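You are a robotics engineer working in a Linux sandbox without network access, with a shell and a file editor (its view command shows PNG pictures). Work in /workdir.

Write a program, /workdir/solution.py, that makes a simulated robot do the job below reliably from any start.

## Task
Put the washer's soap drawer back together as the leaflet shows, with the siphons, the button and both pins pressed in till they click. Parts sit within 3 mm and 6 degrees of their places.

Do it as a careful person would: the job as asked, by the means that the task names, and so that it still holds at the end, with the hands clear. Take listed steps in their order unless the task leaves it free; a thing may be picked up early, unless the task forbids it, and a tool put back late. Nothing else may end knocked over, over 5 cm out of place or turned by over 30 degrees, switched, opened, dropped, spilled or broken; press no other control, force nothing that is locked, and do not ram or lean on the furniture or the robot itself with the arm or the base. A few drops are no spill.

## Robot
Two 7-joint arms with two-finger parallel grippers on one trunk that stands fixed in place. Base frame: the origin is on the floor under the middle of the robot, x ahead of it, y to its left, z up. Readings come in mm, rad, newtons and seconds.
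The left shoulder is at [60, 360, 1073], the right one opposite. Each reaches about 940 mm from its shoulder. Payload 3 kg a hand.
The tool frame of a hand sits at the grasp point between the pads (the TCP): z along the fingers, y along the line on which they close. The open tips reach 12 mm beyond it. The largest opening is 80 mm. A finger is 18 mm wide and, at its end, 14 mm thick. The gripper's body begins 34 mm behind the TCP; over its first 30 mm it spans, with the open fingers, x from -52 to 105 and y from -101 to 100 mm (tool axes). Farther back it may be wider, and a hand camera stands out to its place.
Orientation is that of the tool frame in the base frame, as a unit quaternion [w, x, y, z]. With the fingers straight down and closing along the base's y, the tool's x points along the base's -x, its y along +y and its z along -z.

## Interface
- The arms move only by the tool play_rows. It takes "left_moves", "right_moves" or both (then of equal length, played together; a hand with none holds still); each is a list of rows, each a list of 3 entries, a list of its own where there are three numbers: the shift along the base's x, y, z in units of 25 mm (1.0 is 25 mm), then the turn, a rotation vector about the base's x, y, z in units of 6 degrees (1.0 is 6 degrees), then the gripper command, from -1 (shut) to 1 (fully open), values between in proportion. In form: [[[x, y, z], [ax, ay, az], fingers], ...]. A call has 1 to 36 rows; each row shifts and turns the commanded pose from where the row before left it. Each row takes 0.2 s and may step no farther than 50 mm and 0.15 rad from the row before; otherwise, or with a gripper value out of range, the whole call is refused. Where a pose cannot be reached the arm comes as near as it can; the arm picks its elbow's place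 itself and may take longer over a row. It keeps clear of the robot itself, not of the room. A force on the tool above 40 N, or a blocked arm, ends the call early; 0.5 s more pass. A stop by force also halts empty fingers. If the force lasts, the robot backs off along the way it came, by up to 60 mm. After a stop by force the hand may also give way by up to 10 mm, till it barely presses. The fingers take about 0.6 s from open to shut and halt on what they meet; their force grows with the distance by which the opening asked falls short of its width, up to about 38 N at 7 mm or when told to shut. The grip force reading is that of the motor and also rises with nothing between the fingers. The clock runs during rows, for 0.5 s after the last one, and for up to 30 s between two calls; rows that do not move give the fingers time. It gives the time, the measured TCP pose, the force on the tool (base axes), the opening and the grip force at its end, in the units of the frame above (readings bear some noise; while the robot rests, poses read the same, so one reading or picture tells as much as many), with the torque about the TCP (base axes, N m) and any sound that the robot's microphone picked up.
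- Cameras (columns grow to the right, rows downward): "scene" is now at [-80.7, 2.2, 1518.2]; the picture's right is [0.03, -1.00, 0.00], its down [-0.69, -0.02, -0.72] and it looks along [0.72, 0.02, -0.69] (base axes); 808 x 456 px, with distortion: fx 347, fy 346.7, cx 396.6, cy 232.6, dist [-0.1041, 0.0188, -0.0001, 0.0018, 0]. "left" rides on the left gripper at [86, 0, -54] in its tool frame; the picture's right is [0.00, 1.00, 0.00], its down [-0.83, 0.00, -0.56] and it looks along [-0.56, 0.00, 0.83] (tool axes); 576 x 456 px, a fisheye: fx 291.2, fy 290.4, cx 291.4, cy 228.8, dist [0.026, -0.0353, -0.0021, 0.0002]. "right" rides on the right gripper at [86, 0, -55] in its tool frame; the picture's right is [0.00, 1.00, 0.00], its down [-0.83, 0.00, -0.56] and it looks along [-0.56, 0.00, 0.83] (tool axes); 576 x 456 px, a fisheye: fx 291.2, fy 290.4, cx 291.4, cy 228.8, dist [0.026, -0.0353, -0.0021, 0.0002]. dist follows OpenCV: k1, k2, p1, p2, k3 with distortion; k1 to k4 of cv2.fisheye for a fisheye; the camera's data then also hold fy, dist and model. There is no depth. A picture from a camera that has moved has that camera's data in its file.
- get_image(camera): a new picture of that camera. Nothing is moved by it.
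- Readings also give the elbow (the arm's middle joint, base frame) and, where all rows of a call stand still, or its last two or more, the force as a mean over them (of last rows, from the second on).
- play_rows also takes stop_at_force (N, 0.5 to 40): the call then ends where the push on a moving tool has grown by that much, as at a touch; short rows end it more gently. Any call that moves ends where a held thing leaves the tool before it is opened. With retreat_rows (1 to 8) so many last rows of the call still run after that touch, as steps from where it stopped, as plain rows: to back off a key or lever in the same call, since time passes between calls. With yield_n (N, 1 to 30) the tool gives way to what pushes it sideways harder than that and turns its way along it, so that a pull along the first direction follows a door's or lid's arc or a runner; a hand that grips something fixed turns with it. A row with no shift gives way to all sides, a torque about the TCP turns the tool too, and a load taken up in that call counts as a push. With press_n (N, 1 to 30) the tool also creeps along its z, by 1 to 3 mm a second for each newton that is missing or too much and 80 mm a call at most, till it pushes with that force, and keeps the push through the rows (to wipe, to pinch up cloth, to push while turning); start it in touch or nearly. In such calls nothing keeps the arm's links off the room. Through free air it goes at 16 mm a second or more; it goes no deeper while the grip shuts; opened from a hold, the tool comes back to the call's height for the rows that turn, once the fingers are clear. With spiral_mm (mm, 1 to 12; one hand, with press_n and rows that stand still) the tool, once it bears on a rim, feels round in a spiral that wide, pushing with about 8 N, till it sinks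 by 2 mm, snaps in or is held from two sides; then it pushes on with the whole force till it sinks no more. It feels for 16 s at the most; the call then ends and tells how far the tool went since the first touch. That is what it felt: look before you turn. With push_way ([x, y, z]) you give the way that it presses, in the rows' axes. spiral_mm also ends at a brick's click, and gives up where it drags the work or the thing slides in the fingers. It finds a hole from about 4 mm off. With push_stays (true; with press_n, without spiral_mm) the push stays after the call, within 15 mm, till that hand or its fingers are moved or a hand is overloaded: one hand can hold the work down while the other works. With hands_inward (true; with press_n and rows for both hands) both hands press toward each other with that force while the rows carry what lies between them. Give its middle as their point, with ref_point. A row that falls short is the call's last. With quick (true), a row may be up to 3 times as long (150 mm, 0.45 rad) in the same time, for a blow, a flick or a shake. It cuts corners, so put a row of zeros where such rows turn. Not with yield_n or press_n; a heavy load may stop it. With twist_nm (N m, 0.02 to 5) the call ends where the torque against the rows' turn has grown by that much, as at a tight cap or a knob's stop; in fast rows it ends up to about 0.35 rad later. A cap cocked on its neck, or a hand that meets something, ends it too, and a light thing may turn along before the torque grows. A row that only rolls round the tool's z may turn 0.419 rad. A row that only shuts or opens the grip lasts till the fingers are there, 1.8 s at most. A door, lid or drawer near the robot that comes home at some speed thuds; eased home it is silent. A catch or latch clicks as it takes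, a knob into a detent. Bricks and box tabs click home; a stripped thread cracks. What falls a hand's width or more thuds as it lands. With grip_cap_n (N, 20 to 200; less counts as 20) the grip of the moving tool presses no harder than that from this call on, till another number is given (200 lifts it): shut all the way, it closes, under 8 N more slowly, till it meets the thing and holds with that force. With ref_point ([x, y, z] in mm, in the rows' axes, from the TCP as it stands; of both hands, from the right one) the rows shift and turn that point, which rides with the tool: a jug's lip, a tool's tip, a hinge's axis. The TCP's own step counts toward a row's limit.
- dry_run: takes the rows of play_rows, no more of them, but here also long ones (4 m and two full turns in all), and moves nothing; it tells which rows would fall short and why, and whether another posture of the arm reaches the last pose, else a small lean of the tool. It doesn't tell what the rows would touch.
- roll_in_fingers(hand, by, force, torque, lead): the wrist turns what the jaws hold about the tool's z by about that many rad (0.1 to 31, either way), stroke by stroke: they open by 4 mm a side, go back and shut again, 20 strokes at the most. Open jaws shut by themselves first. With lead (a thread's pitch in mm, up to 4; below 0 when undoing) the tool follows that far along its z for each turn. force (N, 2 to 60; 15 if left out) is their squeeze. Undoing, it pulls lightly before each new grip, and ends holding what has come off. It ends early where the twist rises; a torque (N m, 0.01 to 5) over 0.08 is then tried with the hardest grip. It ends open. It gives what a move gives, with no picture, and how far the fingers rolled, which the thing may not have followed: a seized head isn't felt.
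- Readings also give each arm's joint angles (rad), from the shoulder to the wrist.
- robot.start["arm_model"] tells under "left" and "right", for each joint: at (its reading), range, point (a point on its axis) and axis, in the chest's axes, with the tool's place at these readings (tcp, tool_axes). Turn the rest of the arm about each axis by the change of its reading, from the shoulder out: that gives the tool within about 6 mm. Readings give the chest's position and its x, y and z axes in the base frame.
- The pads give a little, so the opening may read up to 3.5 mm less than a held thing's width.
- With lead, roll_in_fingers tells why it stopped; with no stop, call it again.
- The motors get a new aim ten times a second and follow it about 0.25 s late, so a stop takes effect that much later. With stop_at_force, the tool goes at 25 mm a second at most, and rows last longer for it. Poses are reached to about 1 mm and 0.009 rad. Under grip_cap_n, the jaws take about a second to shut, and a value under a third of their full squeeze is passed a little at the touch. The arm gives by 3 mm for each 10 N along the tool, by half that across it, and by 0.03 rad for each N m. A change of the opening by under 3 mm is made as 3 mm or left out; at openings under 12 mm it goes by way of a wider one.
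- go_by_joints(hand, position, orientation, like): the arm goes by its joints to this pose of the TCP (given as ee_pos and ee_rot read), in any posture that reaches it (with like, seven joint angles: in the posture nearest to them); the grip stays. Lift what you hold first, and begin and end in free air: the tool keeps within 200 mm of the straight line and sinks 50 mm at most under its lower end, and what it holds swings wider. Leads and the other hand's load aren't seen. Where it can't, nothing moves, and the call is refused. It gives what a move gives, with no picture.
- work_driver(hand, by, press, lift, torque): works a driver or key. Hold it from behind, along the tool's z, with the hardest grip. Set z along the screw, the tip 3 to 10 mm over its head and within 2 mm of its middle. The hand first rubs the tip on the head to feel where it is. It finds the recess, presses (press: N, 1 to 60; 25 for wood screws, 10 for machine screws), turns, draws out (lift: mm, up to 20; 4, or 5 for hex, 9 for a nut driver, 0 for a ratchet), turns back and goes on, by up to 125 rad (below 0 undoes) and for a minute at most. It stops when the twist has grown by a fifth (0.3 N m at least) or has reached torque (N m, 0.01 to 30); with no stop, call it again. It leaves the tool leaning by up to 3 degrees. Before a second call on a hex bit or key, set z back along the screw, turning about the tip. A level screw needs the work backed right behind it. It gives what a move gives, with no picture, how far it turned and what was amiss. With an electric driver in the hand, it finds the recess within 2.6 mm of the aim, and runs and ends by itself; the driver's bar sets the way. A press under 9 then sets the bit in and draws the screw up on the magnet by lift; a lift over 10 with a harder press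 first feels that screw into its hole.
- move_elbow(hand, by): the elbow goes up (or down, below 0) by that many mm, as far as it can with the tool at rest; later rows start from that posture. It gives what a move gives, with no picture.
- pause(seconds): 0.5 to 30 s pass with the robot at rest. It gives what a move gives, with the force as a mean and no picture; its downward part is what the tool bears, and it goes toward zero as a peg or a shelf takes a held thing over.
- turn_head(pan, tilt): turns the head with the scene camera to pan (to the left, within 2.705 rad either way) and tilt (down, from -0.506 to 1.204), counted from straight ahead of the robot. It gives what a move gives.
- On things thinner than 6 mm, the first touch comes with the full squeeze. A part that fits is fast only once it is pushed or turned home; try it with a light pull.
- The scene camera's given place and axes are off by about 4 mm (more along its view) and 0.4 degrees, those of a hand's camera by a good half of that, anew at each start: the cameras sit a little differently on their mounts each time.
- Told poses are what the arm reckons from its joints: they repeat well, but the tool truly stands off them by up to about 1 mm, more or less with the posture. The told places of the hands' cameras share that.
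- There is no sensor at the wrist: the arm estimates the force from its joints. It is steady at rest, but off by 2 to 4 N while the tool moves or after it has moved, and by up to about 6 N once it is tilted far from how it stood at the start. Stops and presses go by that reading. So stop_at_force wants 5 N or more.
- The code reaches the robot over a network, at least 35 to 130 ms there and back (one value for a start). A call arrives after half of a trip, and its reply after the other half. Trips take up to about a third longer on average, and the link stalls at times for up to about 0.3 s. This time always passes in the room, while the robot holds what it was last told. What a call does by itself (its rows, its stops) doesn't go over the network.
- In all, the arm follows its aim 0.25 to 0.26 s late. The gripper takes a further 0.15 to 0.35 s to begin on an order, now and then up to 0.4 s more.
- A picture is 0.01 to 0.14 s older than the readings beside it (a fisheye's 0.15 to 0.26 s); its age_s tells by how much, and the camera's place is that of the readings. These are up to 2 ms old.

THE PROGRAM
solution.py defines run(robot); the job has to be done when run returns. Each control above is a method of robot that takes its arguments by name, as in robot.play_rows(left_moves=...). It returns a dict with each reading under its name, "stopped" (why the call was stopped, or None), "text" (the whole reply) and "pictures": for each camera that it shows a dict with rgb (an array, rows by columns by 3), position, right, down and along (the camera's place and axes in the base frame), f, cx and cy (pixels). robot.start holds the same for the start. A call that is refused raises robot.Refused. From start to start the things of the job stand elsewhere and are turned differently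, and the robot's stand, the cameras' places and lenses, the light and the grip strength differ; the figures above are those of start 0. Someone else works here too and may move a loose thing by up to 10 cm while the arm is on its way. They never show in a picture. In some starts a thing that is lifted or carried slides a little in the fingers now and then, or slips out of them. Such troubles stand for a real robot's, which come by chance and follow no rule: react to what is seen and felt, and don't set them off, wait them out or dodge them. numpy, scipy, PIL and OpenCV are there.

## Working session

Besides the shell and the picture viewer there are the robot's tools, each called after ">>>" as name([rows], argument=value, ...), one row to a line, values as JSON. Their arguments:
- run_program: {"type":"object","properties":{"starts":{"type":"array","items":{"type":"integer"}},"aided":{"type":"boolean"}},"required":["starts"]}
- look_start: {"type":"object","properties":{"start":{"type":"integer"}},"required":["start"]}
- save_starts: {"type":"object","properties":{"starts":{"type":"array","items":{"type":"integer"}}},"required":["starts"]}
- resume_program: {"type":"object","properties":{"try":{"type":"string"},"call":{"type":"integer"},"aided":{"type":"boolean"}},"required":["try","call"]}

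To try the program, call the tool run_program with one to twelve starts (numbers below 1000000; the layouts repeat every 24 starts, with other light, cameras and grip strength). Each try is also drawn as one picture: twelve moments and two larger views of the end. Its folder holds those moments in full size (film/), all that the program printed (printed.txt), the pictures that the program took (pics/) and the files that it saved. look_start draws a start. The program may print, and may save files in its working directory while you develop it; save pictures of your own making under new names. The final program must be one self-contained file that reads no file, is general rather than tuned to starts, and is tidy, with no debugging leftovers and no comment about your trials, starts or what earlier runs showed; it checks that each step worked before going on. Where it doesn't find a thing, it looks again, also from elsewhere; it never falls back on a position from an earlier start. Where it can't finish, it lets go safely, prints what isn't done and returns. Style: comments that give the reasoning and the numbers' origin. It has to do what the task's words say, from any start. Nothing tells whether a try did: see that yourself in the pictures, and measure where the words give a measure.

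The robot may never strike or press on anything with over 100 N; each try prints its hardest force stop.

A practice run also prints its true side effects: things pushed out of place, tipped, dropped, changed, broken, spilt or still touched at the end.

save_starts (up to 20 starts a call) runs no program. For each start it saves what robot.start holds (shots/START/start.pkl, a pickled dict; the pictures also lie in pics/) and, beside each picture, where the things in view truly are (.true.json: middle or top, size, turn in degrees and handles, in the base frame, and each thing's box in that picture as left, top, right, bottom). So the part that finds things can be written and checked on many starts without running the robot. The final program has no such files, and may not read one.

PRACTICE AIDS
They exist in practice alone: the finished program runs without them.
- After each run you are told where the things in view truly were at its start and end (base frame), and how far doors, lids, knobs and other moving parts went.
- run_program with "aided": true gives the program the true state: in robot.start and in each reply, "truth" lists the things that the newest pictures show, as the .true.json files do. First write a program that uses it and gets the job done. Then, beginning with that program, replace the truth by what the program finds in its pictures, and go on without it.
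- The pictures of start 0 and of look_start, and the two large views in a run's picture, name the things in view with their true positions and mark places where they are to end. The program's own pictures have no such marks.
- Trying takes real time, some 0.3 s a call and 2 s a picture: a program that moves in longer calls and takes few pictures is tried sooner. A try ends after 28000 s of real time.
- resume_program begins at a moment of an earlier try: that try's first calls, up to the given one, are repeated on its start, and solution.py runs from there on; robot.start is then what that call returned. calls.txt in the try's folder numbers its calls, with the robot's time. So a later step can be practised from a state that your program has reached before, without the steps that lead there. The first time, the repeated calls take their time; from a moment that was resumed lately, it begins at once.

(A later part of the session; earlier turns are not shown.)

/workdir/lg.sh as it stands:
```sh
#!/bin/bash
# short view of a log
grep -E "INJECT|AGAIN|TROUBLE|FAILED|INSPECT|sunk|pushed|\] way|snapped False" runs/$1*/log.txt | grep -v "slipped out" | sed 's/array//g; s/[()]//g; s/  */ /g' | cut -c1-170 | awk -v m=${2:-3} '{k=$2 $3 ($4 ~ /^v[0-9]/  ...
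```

View /workdir/runs/033_start105/film.png

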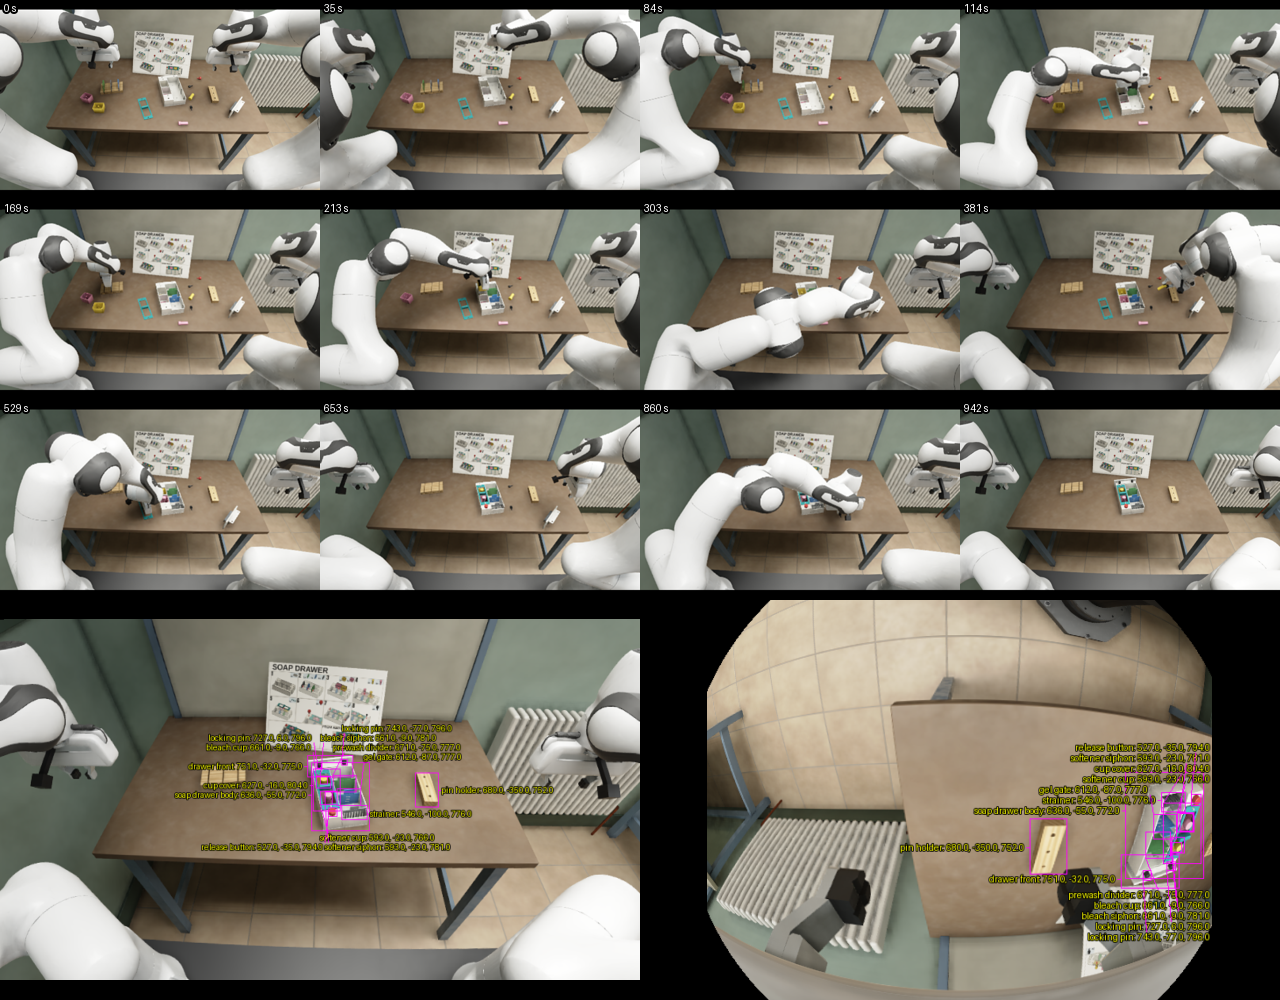

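```bash
cd /workdir; sed -n '/^\[17[0-9]\]/,/^\[247\]/p' runs/033_start91/log.txt | grep -v -E "press|down|load|meet|tilt" | cut -c1-150; grep -n "front" runs/033_start91/log.txt | head -5 | cut -c1-150; echo; sed -n '/checkpoint strainer/,/checkpoint bleach cup/p' runs/033_start98/log.txt | cut -c1-150; echo; grep -E "front|second pin" runs/033_start105/log.txt | cut -c1-130 | head -24
```

```text
[171] locate body v037 0.92 0.93/510 [ 0.3 -0.6 -0.   0.   0.  -0. ]
[173] locate body v039 0.89 0.90/525 [-0.5  0.   0.9  0.   0.  -0.1]
[181] SEATED softener cup true []
[181] == checkpoint bleach siphon
[183] travel right 804 2.0 0.1 [-0.4  0.5  0.5  2.3 -0.5  0.5  1.7]
[184] locate bleach siphon v041 0.96 0.99/104 [ 0.1  0.2  0.7  0.1 -0.  -0. ]
[189] grasp bleach siphon 53.8 54.0
[191] travel right 798 1.3 0.3 [-1.1  0.9  1.   2.3 -1.3  0.7 -2.1]
[196] locate bleach siphon v043 0.88 0.94/104 [ 0.1  0.3  0.6 -0.5  0.   0. ]
[197] travel right 804 1.3 0.2 [-1.   0.6  0.9  2.4 -1.   0.6 -0.7]
[198] locate bleach siphon v044 0.93 0.96/106 [ 0.  -0.1  0.4 -0.1 -0.   0. ]
[203] grasp bleach siphon 16.8 18.0
[205] travel right 813 0.6 0.4 [-0.9  1.1  1.2  2.2 -0.7  0.4 -0.9]
[210] grasp bleach siphon 21.3 23.0
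[215] travel right 931 1.0 0.1 [-2.6  0.9  2.2  2.6 -0.7  1.3  0.1]
[217] locate body v047 0.94 0.95/566 [0.5 0.2 0.2 0.  0.  0.1]
[219] locate body v049 0.96 0.97/624 [-0.4 -0.2  0.   0.   0.  -0. ]
[230]    >> heard: snap
[233] snapped True
[233] SEATED bleach siphon true []
[233] == checkpoint softener siphon
[234] unwind right 0 [-2.6  0.9  2.2  2.6 -0.7  1.3  0.1]
[238] locate softener siphon v051 0.96 0.96/104 [ 0.1  0.2  0.8  0.4 -0.  -0. ]
[238] TROUBLE the front was not where it had been
[239] travel right 802 0.8 0.3 [-0.4  0.5  0.8  1.9 -0.5  0.9 -3. ]
[248] locate softener siphon v056 0.96 0.97/105 [ 0.   0.   0.1  0.1 -0.  -0. ]
[253] grasp softener siphon 16.8 18.0
[255] travel right 773 0.7 0.2 [-0.7  1.   1.   2.1 -0.3  0.3 -1.3]
[260] grasp softener siphon 21.0 23.0
[265] travel right 882 0.7 0.4 [-2.6  0.9  2.2  2.6 -0.7  1.3  0.1]
[267] locate body v059 0.86 0.86/581 [ 0.1 -0.   0.2  0.   0.   0.1]
[269] locate body v061 0.86 0.87/621 [ 0.1 -0.1  0.1  0.   0.  -0. ]
[278]    >> heard: snap
[281] snapped True
[281] SEATED softener siphon true []
[281] == checkpoint cover
[283] locate cover v063 0.81 0.83/550 [-0.4 -0.4  0.2  0.   0.   0.1]
[288] grasp cover 10.9 12
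[291] locate body v064 0.91 0.91/580 [-0.8  0.3  0.1  0.   0.  -0.6]
[293] locate body v066 0.90 0.91/566 [ 0.3 -0.  -0.3  0.   0.   0.6]
[301] SEATED cover true []
[301] == checkpoint button
[302] unwind right 0 [-2.6  0.9  2.2  2.6 -0.7  1.3  0.1]
[306] locate button v068 0.97 0.97/60 [ 0.   0.5 -0.7  2.3  0.   0. ]
[311] grasp button 6.4 8.0
[313] travel right 814 1.4 0.3 [-0.7  1.   1.   2.2 -0.3  0.3 -1.3]
[318] grasp button 20.2 22.0
[323] travel right 880 1.4 0.2 [-2.6  0.9  2.3  2.6 -0.7  1.3  0.1]
[325] locate body v071 0.83 0.86/505 [-1.3 -0.   0.1  0.   0.  -0.1]
[327] locate body v073 0.77 0.78/519 [0.4 0.2 0.1 0.  0.  0.2]
[338]    >> heard: snap
[341] snapped True
[341] SEATED button true []
[341] == checkpoint front
[341] way front right pinch w53 o65 lean15 [-12.    0.   33.5] [1.  0.  0.2]
[342] travel left 858 1.6 0.3 [ 0.6 -0.8 -0.9  2.6 -0.7  1.3  0.1]
[342] unwind right 0 [-2.6  0.8  2.3  2.6 -0.7  1.3  0.1]
[346] locate front v075 0.85 0.94/283 [ 0.1  0.6 -0.   0.2  0.   0.1]
[351] grasp front 51.5 53.00000000000001
[353] travel right 796 0.8 0.1 [-0.8  1.   1.   2.1  0.3  0.5 -1.9]
[355] travel left 889 1.2 0.2 [ 2.7 -1.1 -2.1  1.9  0.   0.3  0.2]
[360] grasp front 7.6 8
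[364] travel right 872 0.2 0.2 [-1.5 -0.9  0.9  2.6  0.7  1.3 -1. ]
[364] unwind left 0 [ 2.9 -1.5 -2.   1.6 -0.8  0.3  0.7]
[368] locate body v077 0.80 0.80/401 [-0.9 -0.3 -0.6  0.   0.  -0.4]
[370] locate body v079 0.77 0.77/402 [ 0.1 -0.9 -0.8  0.   0.   0.1]
[378] SEATED front true []
[378] == checkpoint first pin
[379] travel left 860 2.1 0.3 [-0.2 -0.5 -0.3  2.6 -0.2  1.1 -0.3]
[380] travel right 804 0.6 0.1 [-1.7 -0.6  2.2  2.3  0.9  0.6 -2.2]
[381] locate first pin v081 0.98 0.98/57 [ 0.  -0.1 -0.4  0.8 -0.   0. ]
[386] grasp first pin 5.0 6.0
[387] unwind right 0 [-1.8 -0.7  2.3  2.3  1.   0.6 -2.2]
[392] travel left 902 2.2 0.4 [ 0.4  0.4  0.1  2.1  1.3  0.7 -0.6]
[395] grasp first pin 14.6 16.0
[402] locate body v084 0.80 0.80/535 [-0.8  1.8 -0.   0.   0.  -0. ]
[404] locate body v086 0.84 0.85/497 [ 0.4  0.6  0.2  0.   0.  -0.3]
[409]    >> stopped in row 5 (left hand): felt
[415]    >> heard: snap
[418] snapped True
[418] SEATED first pin true []
[418] == checkpoint second pin
[421] locate second pin v088 0.86 0.90/58 [ 0.  -0.7 -0.7 -0.3 -0.  -0. ]
[426] grasp second pin 4.8 6.0
[428] travel right 773 1.2 0.4 [-0.8  1.2  1.1  1.9 -0.4  0.5 -1.3]
[433] grasp second pin 14.6 16.0
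[438] travel right 879 1.2 0.2 [-2.6  0.8  2.3  2.6 -0.6  1.2  0.1]
[439] travel left 835 0.5 0.3 [ 1.2  0.7 -0.9  2.1  0.8  0.8 -0.7]
[440] locate body v091 0.88 0.88/489 [ 0.2 -0.2 -0.2  0.   0.   0.4]
[442] locate body v093 0.91 0.91/473 [-0.1  0.5 -0.   0.   0.   0. ]
[447]    >> stopped in row 5 (left hand): felt
[452]    >> heard: snap
[455] snapped True
[455] SEATED second pin true []
[460] travel left 930 1.0 0.3 [ 1.1  0.8 -0.9  1.6  0.7  1.1 -0.5]
[462] travel left 930 0.5 0.5 [ 1.2  0.9 -1.1  1.6  0.9  1.2  0.9]
[463] INSPECT divider:0.97/120 gate:0.98/127 strainer:0.89/151 bleach cup:0.54/83 softener cup:0.49/68 bleach siphon:0.67/131 softener siphon:0.69/135
[464] travel left 930 1.2 0.4 [ 2.   0.7 -2.5  2.6  0.4  1.1 -0.8]
105:[238] TROUBLE the front was not where it had been
107:[246] AGAIN front v052 0.88 [ 663.1 -235.7  771.5] tilt 118 in body [-144.7  325.9   31.5] true []
164:[341] == checkpoint front
165:[341] way front right pinch w53 o65 lean15 [-12.    0.   33.5] [1.  0.  0.2]
168:[346] locate front v075 0.85 0.94/283 [ 0.1  0.6 -0.   0.2  0.   0.1]

[75] == checkpoint strainer
[77] locate strainer v014 0.88 0.89/88 [ 0.3 -1.3 -0.6 -0.2  0.5 -0. ]
[82] grasp strainer 25.0 26.0
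[85] locate body v015 0.94 0.95/292 [ 0.4 -0.8 -0.6  0.   0.  -0. ]
[85] load strainer v016 0.97/146 [-1.   0.   3.6  0.1  0.3 -0. ] 25.0
[87] locate body v017 0.96 0.96/304 [-0.2  0.5 -0.   0.   0.   0. ]
[87] load strainer v018 0.63/144 [ 0.5  0.   0.2  0.  -3.3 -0. ] 25.0
[87] miss [-1.4 -1.   2.6  0.2  3.3 -0.4]
[89] locate body v019 0.95 0.95/301 [-0.4  0.  -0.2  0.   0.  -0. ]
[89] load strainer v020 0.77/146 [ 0.   0.  -1.4  0.2 -2.  -0.1] 25.0
[89] miss [ 0.1  0.   2.1 -0.1 -1.2  0.2]
[91] locate body v021 0.96 0.96/303 [ 0.4 -0.2  0.   0.   0.   0.2]
[91] load strainer v022 0.78/147 [-0.2 -0.  -2.2  0.2 -1.3 -0.1] 25.0
[93] down [ 0.8 -0.1 53.6  0.3  0.1 -0.1] F [-1.1  0.5  0.9] 25.0
[96]    >> stopped in row 5 (left hand): felt
[96] down [-0.  -0.   4.7  0.3  0.1 -0.1] F [0.6 1.3 0.8] 25.0
[98] locate body v023 0.95 0.95/302 [ 1.5  0.1 -0.5  0.   0.  -0.2]
[98] load strainer v024 0.77/146 [-0.1  0.  -1.6  0.2 -1.6  0. ] 25.0
[100] down [ 1.9 -0.1 53.8 -0.2 -0.1 -0.1] F [-0.8 -0.6  1.3] 25.0
[103]    >> stopped in row 5 (left hand): felt
[103] down [-0.5 -0.4  4.8 -0.1 -0.2  0.4] F [0.1 0.5 1.7] 25.0
[105] locate body v025 0.95 0.95/303 [ 0.9 -0.4 -0.2  0.   0.  -0.5]
[105] load strainer v026 0.79/149 [-0.3  0.  -2.7  0.3 -1.2 -0.2] 25.0
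[107] down [ 1.7  0.6 54.9 -0.2  0.  -0. ] F [-0.5  0.7  1.8] 25.0
[110]    >> stopped in row 5 (left hand): felt
[110] down [-0.2  0.3  5.3  0.2 -0.   0.1] F [-0.8  1.4  1. ] 25.0
[112] locate body v027 0.96 0.96/304 [ 1.3 -0.5 -0.5  0.   0.  -0.5]
[112] load strainer v028 0.79/150 [-0.3  0.  -2.7  0.2 -1.3  0. ] 25.0
[114] down [ 1.3 -0.1 54.6 -0.4  0.1 -0.2] F [ 0.5 -0.8  0.2] 25.0
[117]    >> stopped in row 5 (left hand): felt
[117] down [-0.7  0.   5.5  0.1  0.1 -0. ] F [-1.3 -1.2  0.4] 25.0
[118] TROUBLE the strainer does not go into its place
[120] locate body v029 0.94 0.94/291 [ 1.4 -0.2 -0.6  0.   0.  -0.1]
[120] load strainer v030 0.97/145 [-0.7  0.   3.3  0.2 -0.1 -0.1] 25.0
[122] locate body v031 0.96 0.96/305 [-0.6 -0.5 -0.7  0.   0.  -0. ]
[122] load strainer v032 0.77/146 [ 0.2  0.  -1.3  0.2 -2.6  0.1] 25.0
[122] miss [-0.9  0.   5.2 -0.3  2.5  0. ]
[124] locate body v033 0.97 0.97/304 [ 0.3 -0.2 -0.8  0.   0.   0. ]
[124] load strainer v034 0.76/147 [-0.2  0.  -2.4  0.3 -1.6  0. ] 25.0
[126] down [ 1.2 -0.  54.6 -0.1  0.4 -0. ] F [-2.2  0.8 -0.8] 25.0
[129]    >> stopped in row 5 (left hand): felt
[129] down [-0.8 -0.   5.8  0.1 -0.1 -0. ] F [ 0.  -1.1 -0.1] 25.0
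[131] locate body v035 0.96 0.96/301 [ 0.8  0.7 -0.5  0.   0.  -0.1]
[131] load strainer v036 0.80/147 [-0.8 -0.   3.4  0.3 -0.3  0.1] 25.0
[131] miss [ 1.6 -0.9 -4.5 -0.1 -1.1  0.1]
[133] locate body v037 0.96 0.96/307 [-0.3  0.3 -0.2  0.   0.  -0.1]
[133] load strainer v038 0.82/145 [-0.8  0.   3.4  0.3 -0.4  0. ] 25.0
[135] down [ 0.6  0.4 54.5  0.  -0.1  0.3] F [-1.   0.4  0.4] 25.0
[138] down [-0.6  0.5 -0.2  0.  -0.1  0.3] F [-1.2  0.9  0.7] 25.0
[141] SEATED strainer true []
[141] == checkpoint bleach cup

[155] TROUBLE the front was not where it had been
[166] AGAIN front v033 0.65 [ 543.  -466.8  776.3] tilt 0 in body [-163.8 -387.3   36.3] true []
[319] == checkpoint front
[322] locate front v066 0.23 0.23/300 [-7.9 -5.3  0.   0.   0.  -0.2]
[322] TROUBLE the front was not where it had been
[330] AGAIN front v067 0.71 [ 466.3 -412.9  776.2] tilt 0 in body [-229.4 -320.8   36.2] true []
[332] locate front v071 0.93 0.94/294 [ 0.1  1.2 -0.   0.   0.  -0.1]
[337] grasp front 7.5 8
[340] load front v073 0.91/313 [ 0.3 -0.1 -0.2 -0.1 -0.1  0.1] 7.5
[342] load front v075 0.96/313 [ 0.3 -0.1 -0.1 -0.1 -0.   0.2] 7.5
[348] load front v077 0.94/315 [ 0.4 -0.1 -0.3 -0.3 -0.2  0.1] 7.5
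[350] load front v079 0.95/317 [ 0.4 -0.1 -0.2 -0.3 -0.1  0.1] 7.5
[358] SEATED front true []
[394] == checkpoint second pin
[397] locate second pin v087 0.87 0.90/71 [ 0.   0.2 -0.6 -1.  -0.  -0. ]
[402] grasp second pin 32.2 33.0
[405] load second pin v088 0.59/69 [-0.8  0.   0.6 -0.3  0.6  0.4] 32.2
[409] locate second pin v089 0.90 0.92/71 [ 0.   0.1  0.  -0.  -0.  -0. ]
[412] locate second pin v090 0.55 0.58/53 [-0.   0.4  0.2  1.9 -0.   0.1]
[412] TROUBLE the second pin was not where it had been
[421] AGAIN second pin v091 0.70 [ 506.5 -239.1  749. ] tilt 92 in body [-156.8 -159.5    9. ] true []
[424] locate second pin v095 0.68 0.68/53 [ 0.  -0.1 -0.1  1.1 -0.   0. ]
[429] grasp second pin 4.8 6.0
[432] load second pin v096 0.50/6 [ 1.6 -0.   0.6  0.   0.5  0. ] 4.8
```

```bash
cd /workdir && ls && wc -l src/*.py && cat final.py && cat mk.sh
```

```text
ag.py
all13.sh
all17.sh
base.py
crop.py
dev.py
ed.py
ex1.py
ex2.py
ex3.py
ex4.py
final.py
kin_test.py
lg.sh
log.txt
mk.sh
pics
rect.py
runs
shots
solution.py
src
start0
sv
sv.py
t1.py
t10.py
t11.py
t12.py
t13.py
t14.py
t15.py
t16.py
t17.py
t18.py
t19.py
t2.py
t20.py
t21.py
t22.py
t23.py
t24.py
t25.py
t26.py
t27.py
t28.py
t29.py
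t3.py
t30.py
t31.py
t32.py
t33.py
t34.py
t35.py
t36.py
t37.py
t38.py
t39.py
t4.py
t40.py
t41.py
t42.py
t43.py
t44.py
t45.py
t46.py
t47.py
t48.py
t49.py
t5.py
t50.py
t51.py
t6.py
t7.py
t8.py
t9.py
tmp
truths.py
vw.py
x5.py
x6.py
x7.py
x8.py
x9.py
x_common.py
xa.py
xd.py
    90 src/a_math.py
   145 src/b_shapes.py
   367 src/c_view.py
   168 src/c_wiew_seek.py
   193 src/d_arm.py
   186 src/e_grips.py
   327 src/f_plan.py
   504 src/g_job.py
    16 src/h_run.py
  1996 total
"Build the clean solution.py from src/."
import glob, re, ast
text = ''
for f in sorted(glob.glob('/workdir/src/*.py')):
    s = open(f).read().strip('\n')
    text += ('\n\n\n' if text else '') + s
lines = [l for l in text.split('\n') if not re.match(r'\s*note\(', l)]
text = re.sub(r'\n{4,}', '\n\n\n', '\n'.join(lines))
text = re.sub(r'\n\n\n(    def )', r'\n\n\1', text) + '\n'
assert 'note(' not in text
ast.parse(text)
open('/workdir/solution.py', 'w').write(text)
print(len(text.split('\n')), 'lines; longest', max(map(len, text.split('\n'))))
#!/bin/bash
cat src/*.py x_common.py "$@" > solution.py
```

```bash
cd /workdir && cat src/g_job.py
```

```text
# ------------------------------------------------------------------- the job

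WHOLE_BENCH = (750, 40), 640   # a middle and a radius that take in all that the arms can reach


class Job(Scene):
    def __init__(self, robot):
        readings = dict(robot.start)
        super().__init__([Arm(robot, readings, name) for name in ('left', 'right')])
        for arm in self.arms:
            arm.calibrate(robot.start['pictures'][arm.name])
        self.bumps = 0         # how often a hand has met something that is not on the map
        self.confirmed = None  # the thing that was just seen from all sides
        self.doubted = set()   # the things that were once missed beside another

    # -- moving through free air

    def travel(self, arm, goal, rest=1):
        """Up, across and down, as low as is safe for the hand and its load."""
        terrain = Terrain(self.solids(), 10)
        points = hand_skin(round(max(arm.asked, arm.reading('opening'))))
        if arm.load:
            for shape, on in [(SHAPES[arm.load.name], np.eye(4)), *self.riders(arm.load.name)]:
                points = np.vstack([points, apply(arm.load.pose @ on, skin(shape.boxes))])
        for attempt in range(3):
            if attempt == 2 or abs(arm.reading('joint angles')[2]) > 1.7:
                note('unwind', arm.name, attempt, np.array(arm.reading('joint angles')))
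                arm.unwind()
            route = [arm.aim, *self.detour(arm, goal, lambda poses: terrain.gap(poses, points) > 12), goal]
            for level in np.arange(min(arm.aim[2, 3], goal[2, 3]), 1100, 10):
                stops = [up(T, max(0, level - T[2, 3])) for T in route]
                if all(terrain.gap(arm.way(A, B, step=15, twist=5), points).min() > 12 for A, B in zip(stops, stops[1:])):
                    break
            reply = arm.move(*stops, goal, rest=rest, step=35)
            note('travel', arm.name, round(level), reply, apart(arm.pose, goal), twisted(arm.pose, goal), arm)
            arm.sync()
            if reply['stopped']:
                self.other(arm).check_grip(reply)   # a slip in one hand stops the other too
                arm.move(drawn_back(arm.aim, 50), step=10)
                self.bumps += 1
                raise (Trouble if self.bumps < 3 else Stuck)(f'the {arm.name} hand met something on its way')
            if apart(arm.pose, goal) < 5 and twisted(arm.pose, goal) < 3:
                return
        raise Trouble(f'the {arm.name} hand did not get to its place')

    def park(self, arm):
        place = facing(400, 520 * arm.side, 1060, 0)
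        if apart(arm.pose, place) > 10:
            self.travel(arm, place, 0)

    # -- looking

    def survey(self, aside=0):
        """Eight pictures from 320 mm over the bench, half of them looking back at the robot."""
        views = []
        for arm in self.arms:
            self.park(arm)
        for arm in self.arms:
            arm.asked, own = 0. if arm.load else 80., []
            for x, y, way in ((590, 420, 0), (590, 130, 0), (720, 130, 180), (720, 400, 180)):
                arm.move(facing(x - aside, (y + aside) * arm.side, 1060, way, 20), rest=1)
                own.append(arm.look())
            arm.balance(own)
            views += own
            self.park(arm)
        return views

    def find_all(self):
        """Big things first, as they hide the others. What does not show is looked for from elsewhere."""
        views, elsewhere = self.survey(), [90, -70]
        for name, shape in SHAPES.items():
            while True:
                score, pose = (self.search_block(views, name) if shape.kind == 'plate' else
                               search(views, shape, self.solids(), *WHOLE_BENCH))
                note('found', name, score, pose)
                if score > (.1 if shape.kind == 'plate' else .3):
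                    break
                if not elsewhere:
                    raise Stuck(f'the {name} was not found')
                views += self.survey(elsewhere.pop(0))
            self.put(name, pose)
        self.area = bounds(np.vstack([self.footprint(n) for n in self.at]))

    def search_block(self, views, name):
        """A plate stands in one of the block's slots, 6 mm over the bench."""
        shape, found = SHAPES[name], []
        for x in SLOTS:
            T = self.at['draining block'] @ shift(x, 0, 6)
            if not any(apart(T, other) < 15 and SHAPES[n].kind == 'plate' for n, other in self.at.items()):
                best = best_views(views, apply(T, shape.middle), [])
                result = fit(best, shape, T, self.solids(), (1.5, 5, .7, .3, 1, .5), T, reach=4)
                found.append(rated(best, shape, result, self.solids()))
        return max(found, key=lambda f: f.score)

    def hiders(self, arm, *but):
        load = arm.load
        return self.walls(*but) + ([(SHAPES[load.name].boxes, arm.pose @ load.pose)] if load else [])

    def riders(self, name):
        return [(SHAPES[n], pose) for n, pose in self.seated.items() if name == 'body']

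    def lose(self, name, place):
        """The body stays on the map, since the fitted parts hang on its pose."""
        self.missing[name] = place
        if name != 'body':
            self.at.pop(name, None)
            self.seated.pop(name, None)
            self.loose.discard(name)

    def locate(self, arm, view, name):
        """The thing's pose as this arm sees it from close by. Only the body is wide enough to
        show its distance; the others are taken to be at the height that is known. Most of the
        outline is found on a thing that is there, a tenth at most where it is gone."""
        shape, T, riders, astray = SHAPES[name], self.at[name], self.riders(name), self.astray(name)
        others = self.hiders(arm, name, *(self.seated if riders else ()))
        if astray:
            result = fit([view], shape, T, others, (3, 3, .1, 0, 0, 3), reach=3, plain=True)
        elif shape.kind == 'plate':
            result = fit([view], shape, T, others, (3, 5, .7, .5, 1.5, 2), T, reach=5)
        else:
            result = fit([view], shape, T, others, (30, 30, .1, 0, 0, 30), reach=6, riders=riders)
        if name == 'body':
            result = fit([view], shape, result.pose, others, (30, 30, 1, 0, 0, 30), reach=1.5, riders=riders)
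        note('locate', name, view, result, T, others)
        enough, self.confirmed = .25 if self.confirmed == name else .4 if astray else .6, None
        if result.rough < enough:
            self.lose(name, apply(T, shape.middle))
            raise Trouble(f'the {name} was not where it had been')
        self.put(name, result.pose)
        return result.pose

    def check_neighbours(self, arm, view, name):
        """Someone may have moved a thing into the hand's way, and then it is gone from its place.
        Each is doubted only once, so that a poor view of it cannot hold up the job."""
        for other in sorted(self.at.keys() & GRIPS.keys() - self.doubted - {name}):
            shape, T, riders = SHAPES[other], self.at[other], self.riders(other)
            if apart(T, self.at[name]) < shape.radius + 130:
                others = self.hiders(arm, other, *(self.seated if riders else ()))
                result = fit([view], shape, T, others, (3, 3, .1, 0, 0, 3), reach=4, riders=riders)
                if result.count > 40 and result.rough < .25:
                    self.doubted.add(other)
                    self.lose(other, apply(T, shape.middle))
                    raise Trouble(f'the {other} was not where it had been')

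    def look_round(self, arm, place):
        """Four pictures from all sides, 250 mm over the bench, as nearly over the place as the arm can."""
        self.park(self.other(arm))
        arm.asked, terrain = 0. if arm.load else 80., Terrain(self.solids(), 15)
        for x, y in np.linspace(place[:2], (500, 200 * arm.side), 20):
            tools = np.array([facing(x, y, 930, way) for way in range(0, 360, 30)])
            tools = tools[can_hold(arm, tools, 80, terrain, 10)]
            if len(tools) >= 8:
                break
        views = []
        for tool in tools[np.argsort(posture(arm.side, tools)[3])[np.linspace(0, len(tools) - 1, 4).astype(int)]]:
            self.travel(arm, tool)
            views.append(arm.look())
        return views

    def look_for(self, name, place):
        """Look round a place for a thing that was moved or fell; True if it is there. A part may
        also have dropped into its seat, or back into the draining block."""
        shape = SHAPES[name]
        views = self.look_round(self.holder or self.arms[int(place[1] < 0)], place)
        sunk = lambda T: np.linalg.norm(T[:2, 3] - place[:2]) < 70 and sunk_at(views, shape, T, self.walls())
        if name == 'body':
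            found = search(views, shape, self.solids(name, *self.seated), place, 130, self.riders(name))
        elif sunk(self.at['body'] @ SEATS[name].poses[0]):
            note('sunk', name)
            del self.missing[name]
            self.seated[name] = SEATS[name].poses[0]
            self.loose |= {name} if SEATS[name].clicks else set()
            return True
        else:
            slots = [sunk(self.at['draining block'] @ shift(x, 0, 6)) for x in SLOTS if shape.kind == 'plate']
            tones = {shape.colour, 'white' if shape.colour == 'grey' else ''}
            alike = [(SHAPES[n].boxes, self.pose(n)) for n in [*self.at, *self.seated] if SHAPES[n].colour in tones]
            found = (next((Found(f.rough, f.pose) for f in slots if f), None)
                     or seek(views, shape, self.walls(), alike, place, 160))
        note('again', name, found, views, self, place)
        if found.score > .35:
            self.put(name, found.pose)
            self.confirmed = name
        return found.score > .35

    def find_again(self, name):
        """If a thing is not near its last place it may have rolled anywhere: look wherever its colour shows."""
        if self.look_for(name, self.missing[name]):
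            return
        for place in colour_peaks(self.survey(), SHAPES[name], self.solids(name), *WHOLE_BENCH):
            if (np.abs(place - np.clip(place, *self.area.T))[:2] < 80).all() and self.look_for(name, place):
                return
        raise Stuck(f'the {name} was not found again')

    def check_load(self, arm, *views):
        """The part's pose in the tool frame. The pads fix it along the line they close on, and
        their grooves centre what is round or thin, unless it has slid."""
        load = arm.load
        shape, T = SHAPES[load.name], arm.pose @ load.pose
        free = {'peg': (0, 0, 3, 0, 0, 0), 'cup': (.1, 0, 3, .1, .1, 5),
                'plate': (.5, 0, 3, .3, 2, .3)}.get(shape.kind, (3, .1, 3, .2, 3, .2))
        if load.grip.use != 'seat':
            free = (4, .5, 3, 1.5, 6, 2) if load.grip.use == 'pinch' else (4, .2, 2, .5, 4, 1)
        best = fit(views, shape, T, free=free, frame=arm.pose, reach=4, plain=True)
        note('load', load.name, views[-1], best, T, arm.pose)
        if best.share < .7:
            rigid = shape.kind == 'peg' and load.grip.use == 'seat'
            slid = max((fit(views, shape, up(arm.pose @ turn(Y, pitch) @ load.pose, -sag), reach=5, frame=arm.pose,
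                            free=free if rigid else np.maximum(free, (3, 0, 5, 0, 6, 0)), plain=True)
                        for sag in (-3, 3, 8) for pitch in ((0,) if rigid else (0, -9, 9))), key=lambda f: f.share)
            if slid.share > max(.65, best.share + .15) and slid.count > 30:
                best = slid
                note('load', load.name, views[-1], best, T, arm.pose)
                arm.load = load._replace(pose=inverse(arm.pose) @ best.pose)
        return inverse(arm.pose) @ best.pose if best.share > .45 and best.count > 30 else load.pose

    # -- handling

    def grasp(self, arm, name, grip):
        opening = arm.fingers(0, 5)
        note('grasp', name, opening, grip.width)
        if not max(1.5, grip.width - 4) < opening < grip.width + 2:
            arm.fingers(grip.opening, 4)
            raise Trouble(f'the fingers closed to {opening:.1f} mm on the {name}, not {grip.width:.0f}')
        arm.load = Load(name, grip, inverse(grip.pose))

    def let_go(self, arm, room=3.5):
        """Open just enough, for there is little room beside a fitted part."""
        width, arm.load = arm.load.grip.width, None
        arm.fingers(width + 2 * room, 4)

    def pick(self, arm, name, grip):
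        """Look from close above with the fingers out of the way, then feel down to the grip. A
        pinch goes 1 mm farther, till the tips touch, for it may have only 3 mm to bear on."""
        self.park(self.other(arm))
        back = drawn_back if self.astray(name) else up
        tool = self.at[name] @ grip.entry
        hovers = [back(tool, mm) for mm in range(50, 101, 10)]
        arm.asked = 80.
        try:
            self.travel(arm, hovers[np.argmax(Terrain(self.solids()).gap(hovers, hand_skin(80)) > 0)])
        except Trouble:
            self.misses.append(tool)
            raise
        view = arm.look()
        tool = self.locate(arm, view, name) @ grip.entry
        self.check_neighbours(arm, view, name)
        arm.fingers(grip.opening, 2)
        arm.move(back(tool, 35), step=8, rest=1)
        arm.sync()
        try:
            if (not (arm.feel(back(tool, 4), 4) and arm.feel(back(tool, -(grip.use == 'pinch')), 1.5))
                    and apart(arm.pose, tool) > 2.5):
                note('touch', arm.readings, arm.pose, tool)
                raise Trouble(f'the fingers met something on the way down to the {name}')
            self.grasp(arm, name, grip)
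        except Trouble:
            self.misses.append(tool)
            arm.move(back(arm.aim, 40), step=10)
            self.lose(name, apply(self.at[name], SHAPES[name].middle))
            raise
        if name != 'body':
            del self.at[name]
        arm.move(up(arm.aim, 20), step=7)

    def carry(self, move):
        name, arm, grip, goal = move
        self.pick(arm, name, grip)
        tool = goal @ grip.pose
        self.travel(arm, up(tool, 15))
        self.check_load(arm, arm.look())
        arm.feel(up(tool, .5))   # not pressed down, or a finger would drag it as it opens
        self.put(name, goal)
        self.let_go(arm, (grip.opening - grip.width) / 2)
        arm.move(up(arm.aim, 50), step=15, rest=1)
        self.locate(arm, arm.look(), name)

    def lay_down(self, arm):
        """Put whatever the hand holds on a free part of the bench, to be taken afresh from there."""
        name, grip, held = arm.load
        shape, terrain = SHAPES[name], Terrain(self.solids())
        self.park(self.other(arm))
        tilts = [shape.grounded(facing(560, 100 * arm.side, 0, 0, lean) @ held, BENCH) for lean in LEANS]
        for now in sorted(tilts, key=lambda T: round(apply(T, shape.middle)[2])):   # as flat as it can be brought
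            tools = self.roomy_spots(name, now)[:2000] @ inverse(held)
            tools = tools[can_hold(arm, up(tools, 6), min(80, grip.width + 20), terrain, 60)]
            if len(tools):
                break
        else:
            raise Stuck(f'there is no room to put the {name} down')
        self.travel(arm, up(tools[0], 25))
        arm.feel(up(tools[0], -3))
        self.let_go(arm, 10)
        self.lose(name, apply(tools[0] @ held, shape.middle))
        arm.move(up(arm.aim, 60), step=15)

    def hand_over(self, giver, meeting):
        taker, name, grip = self.other(giver), giver.load.name, meeting.grip
        self.park(taker)
        self.travel(giver, meeting.tool)
        view, pinched = giver.look(), giver.load.grip.use == 'pinch'   # a pinch leaves too much open for one view
        tool = giver.pose @ (giver.load.pose if pinched else self.check_load(giver, view)) @ meeting.roll @ grip.pose
        taker.asked = grip.opening
        self.travel(taker, drawn_back(tool, 100))
        try:
            taker.move(drawn_back(tool, 50), step=20, rest=1)
            taker.sync()
            if pinched:
                tool = giver.pose @ self.check_load(giver, view, taker.look()) @ meeting.roll @ grip.pose
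                taker.move(drawn_back(tool, 35), step=8)
            if not taker.feel(tool, 4):
                raise Trouble(f'the fingers met something on the way to the {name}')
            note('meet', offset(inverse(tool) @ taker.pose))
            self.grasp(taker, name, grip)
        except Trouble:
            taker.move(drawn_back(taker.aim, 100), step=15)
            raise
        self.let_go(giver, 10)
        giver.move(drawn_back(giver.aim, 20), step=10, rest=1)
        if SHAPES[name].kind == 'peg':
            self.check_tilt(taker, giver.look())
        giver.move(drawn_back(giver.aim, 60), step=20)
        self.park(giver)

    def check_tilt(self, arm, view):
        """A short head can sit askew between the pads, which only a view from the side shows."""
        load = arm.load
        pivot = arm.pose @ shift(z=6.5)
        result = fit([view], SHAPES[load.name], arm.pose @ load.pose, [(hand_boxes(load.grip.width), arm.pose)],
                     (2, .5, 1, 0, 6, 0), pivot, reach=3, plain=True)
        pitch = offset(inverse(pivot) @ result.pose @ inverse(load.pose) @ shift(z=6.5))[4]
        note('tilt', load.name, view, result, arm.pose @ load.pose, arm.pose)
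        if result.share > .5 and abs(pitch) > 2:
            arm.load = load._replace(pose=about(6.5 * Z, turn(Y, pitch)) @ load.pose)

    def line_up(self, arm, place, height):
        """Hover with the part this high over its place. Returns the tool's pose with the part seated."""
        for _ in range(4):
            view = arm.look()
            goal = self.locate(arm, view, 'body') @ place @ inverse(self.check_load(arm, view))
            miss = offset(inverse(arm.pose) @ up(goal, height))
            note('miss', miss)
            if np.abs(miss).max() < 2:
                break
            if not arm.feel(up(goal, height), 4, 8):
                raise Trouble(f'the {arm.load.name} met something above its place')
            arm.sync(.5)
        return goal

    def lower(self, arm, goal, entry, wiggle):
        """Feel down toward the seat; returns the mm that are left. Through its first 5 mm it may circle
        with this radius, sinking 2 mm a turn, so that an edge caught on a rim comes free."""
        arm.feel(up(goal, entry + 6), 3, 8)
        arm.sync(.5)
        arm.feel(up(goal, entry + 3), 3, 8)
        note('down', arm, goal)
        heights = np.arange(entry + 3, entry - 5.1, -.25 if wiggle else -1.3)
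        path = [shift(*wiggle * np.array([np.cos(h * np.pi), np.sin(h * np.pi)]), h) @ goal for h in heights]
        if not arm.play(path, stop_at_force=12 if wiggle else 7)['stopped'] and arm.feel(up(goal, 4), 4, 10):
            arm.feel(up(goal, -2), 1.2, 8)
        note('down', arm, goal)
        return arm.pose[2, 3] - goal[2, 3]

    def press(self, arm, floor, stroke=2):
        """Push harder, by 3 N for each mm of a stroke, till the catch snaps, the arm stops at its
        40 N or the tool has sunk to the height floor; then ease off."""
        while not arm.snapped and arm.pose[2, 3] > floor and arm.aim[2, 3] > floor - 22:
            stopped = arm.move(up(arm.aim, -stroke), step=stroke / 2, rest=1)['stopped']
            note('press', arm, shift(z=floor - arm.pose[2, 3]) @ arm.pose)
            if stopped:
                break
        arm.move(up(arm.aim, max(0, arm.pose[2, 3] - arm.aim[2, 3] - 1)), step=4)

    def push_home(self, name):
        """Press a part that stands loose in its place with the shut finger tips. If it neither
        clicks nor stands proud, it had clicked before."""
        top, terrain = SHAPES[name].points[:, 2].max(), Terrain(self.walls(name), 2)
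        choices = [(arm, self.seated[name] @ facing(0, 0, top + 12, way)) for way in (0, 180, 90, 270) for arm in self.arms]
        choices = [(arm, T) for arm, T in choices if can_hold(arm, up(self.at['body'] @ T, 4)[None], 0, terrain)[0]]
        if not choices:
            raise Stuck(f'the {name} has not clicked and is out of reach')
        arm, tips = choices[0]
        self.park(self.other(arm))
        arm.asked = 80.
        self.travel(arm, up(self.at['body'] @ tips, 60))
        goal = self.locate(arm, arm.look(), 'body') @ tips
        arm.fingers(0, 5)
        arm.move(up(goal, 25), step=10, rest=1)
        arm.sync()
        arm.snapped = False
        arm.feel(up(goal, -1))
        self.press(arm, goal[2, 3] - 4, 5)
        proud = arm.pose[2, 3] - goal[2, 3]
        note('pushed', name, proud, arm.snapped)
        arm.move(up(arm.aim, 50), step=15)
        if not arm.snapped and not -4 < proud < 1.5:
            self.lose(name, goal[:3, 3])
            raise Trouble(f'the {name} does not click')
        self.loose.remove(name)

    def seat(self, arm, choices):
        name, grip, _ = arm.load
        seat = SEATS[name]
        place = min(choices, key=lambda p: abs(posture(arm.side, self.at['body'] @ p @ grip.pose)[3][0] + .8))
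        low = max(seat.entry, RIM - place[2, 3]) + 10
        self.park(self.other(arm))
        self.travel(arm, up(self.at['body'] @ place, max(low + 12, 82 - place[2, 3])) @ inverse(arm.load.pose))
        arm.snapped = False
        for wiggle in (0, 1.2, 2, 1.2):
            goal = self.line_up(arm, place, low)
            if self.lower(arm, goal, seat.entry, wiggle) < (seat.entry - 6.5 if seat.clicks else 2.3):
                break
            arm.move(up(arm.aim, goal[2, 3] + low - arm.aim[2, 3]), step=6, rest=1)
            arm.sync()
        else:
            raise Trouble(f'the {name} does not go into its place')
        if seat.clicks:
            # Once in, the part grips and would lift the body if it were drawn back. If it has slid
            # up the pads, the tips, 12 mm below the TCP, must stop short of what its head bears on.
            self.press(arm, (self.at['body'] @ place)[2, 3] + SHAPES[name].boxes[1, 2, 0] + 12.7)
        self.let_go(arm)
        self.seated[name] = place
        arm.move(up(arm.aim, 50), step=15, rest=1)
        note('snapped', arm.snapped) if seat.clicks else 0
        if seat.clicks and not arm.snapped:
            self.loose.add(name)
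        if not arm.snapped and not sunk_at([arm.look()], SHAPES[name], self.pose(name), self.walls(name)):
            self.lose(name, apply(self.pose(name), SHAPES[name].middle))
            raise Trouble(f'the {name} is not to be seen in its place')
        note('seated', name, arm, self)

    def go_on(self, arm, name):
        """The next step with a thing in the hand."""
        load = arm.load
        if load.name == name and load.grip.use == 'seat':
            choices = self.seat_choices(name, arm, load.grip, self.seat_terrain(name))
            if len(choices):
                return self.seat(arm, choices)
        elif load.name == name and (meeting := self.meeting(arm, load, self.setters(name))):
            return self.hand_over(arm, meeting)
        self.lay_down(arm)

    def step(self, name, afresh):
        """One step toward fitting the part, from whatever state the hands are in; True once it is
        fitted. All that the body needs is a good place."""
        if self.missing:
            self.find_again(next(iter(self.missing)))
        elif self.holder and afresh:
            self.lay_down(self.holder)
        elif self.holder:
            self.go_on(self.holder, name)
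        elif name in self.loose:
            self.push_home(name)
        elif name in self.seated:
            return True
        elif name != 'body' and (way := self.way(name)):
            note('way', name, way)
            self.pick(way.arm, name, way.grip)
        else:
            moves = self.body_moves() if name == 'body' else self.freeing_moves(name)
            for move in moves:
                self.carry(move)
            if self.astray(name):   # it may have leant on what was moved
                self.lose(name, apply(self.at[name], SHAPES[name].middle))
            return not moves

    def install(self, name):
        """A grip that has failed twice is given up for a new one."""
        failures = 0
        for _ in range(24):
            try:
                if self.step(name, failures >= 2):
                    return
            except Lost as lost:
                note('TROUBLE', lost)
                self.lose(lost.name, lost.place)
            except Trouble as trouble:
                note('TROUBLE', trouble)
                failures += not self.missing
            failures *= self.holder is not None
        raise Stuck(f'the {name} could not be fitted')

    def clear_hands(self):
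        """Lay down what is held, at worst right where it is, and bring both hands to the sides."""
        with contextlib.suppress(Trouble, Stuck):
            if self.holder:
                self.lay_down(self.holder)
        for arm in self.arms:
            with contextlib.suppress(Trouble, Stuck):
                if arm.load:
                    arm.feel(up(arm.aim, BENCH - arm.aim[2, 3]), 4)
                    self.let_go(arm, 10)
                self.park(arm)



    def inspect(self):
        """A last look from all sides. Returns the fitted parts that do not show in their places,
        but for the cups, which the cover hides."""
        place = self.at['body'][:3, 3]
        views = self.look_round(self.arms[int(place[1] < 0)], place)
        note('inspect', self, views)
        return [n for n in self.seated
                if SHAPES[n].kind != 'cup' and not sunk_at(views, SHAPES[n], self.pose(n), self.walls(n))]
```

```bash
cd /workdir && ./lg.sh 033_start91 | cut -c1-200 | sed -n 1,140p
```

```text
[127] AGAIN bleach cup v023 0.88 [590.8 381.3 762.6] tilt 0 in body [ 212.3 -182.5 22.6] true []
[238] TROUBLE the front was not where it had been
[246] AGAIN front v052 0.88 [ 663.1 -235.7 771.5] tilt 118 in body [-144.7 325.9 31.5] true []
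[341] way front right pinch w53 o65 lean15 [-12. 0. 33.5] [1. 0. 0.2]
[463] INSPECT divider:0.97/120 gate:0.98/127 strainer:0.89/151 bleach cup:0.54/83 softener cup:0.49/68 bleach siphon:0.67/131 softener siphon:0.69/135 cover:0.78/1008 but
```

```bash
cd /workdir && ./lg.sh 033_start98 | cut -c1-200 | sed -n 1,90p; cat src/h_run.py
```

```text
[118] TROUBLE the strainer does not go into its place
[398] AGAIN first pin v089 0.64 [ 499.1 -256.4 755.8] tilt 180 in body [ 13.8 342.5 15.8] true []
[398] way first pin left pinch w6 o18 lean0 [-0. -0. 5.5] [0. 0. 1.]
[484] INSPECT divider:0.97/118 gate:0.96/131 strainer:0.91/145 bleach cup:0.87/84 softener cup:0.68/81 bleach siphon:0.74/136 softener siphon:0.66/137 cover:0.85/1039 but


def run(robot):
    job, unseen = Job(robot), []
    try:
        job.find_all()
        for name in ['body', *SEATS]:
            job.install(name)
        unseen = job.inspect()
    except (Stuck, Trouble, robot.Refused) as trouble:
        print(f'Stopped: {trouble}.')
    job.clear_hands()
    undone = [name for name in SEATS if name not in job.seated or name in job.loose]
    print(f'Not fitted: {", ".join(undone)}.' if undone else 'All parts were fitted.')
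    if unseen:
        print(f'Not seen in place at the end: {", ".join(unseen)}.')
```

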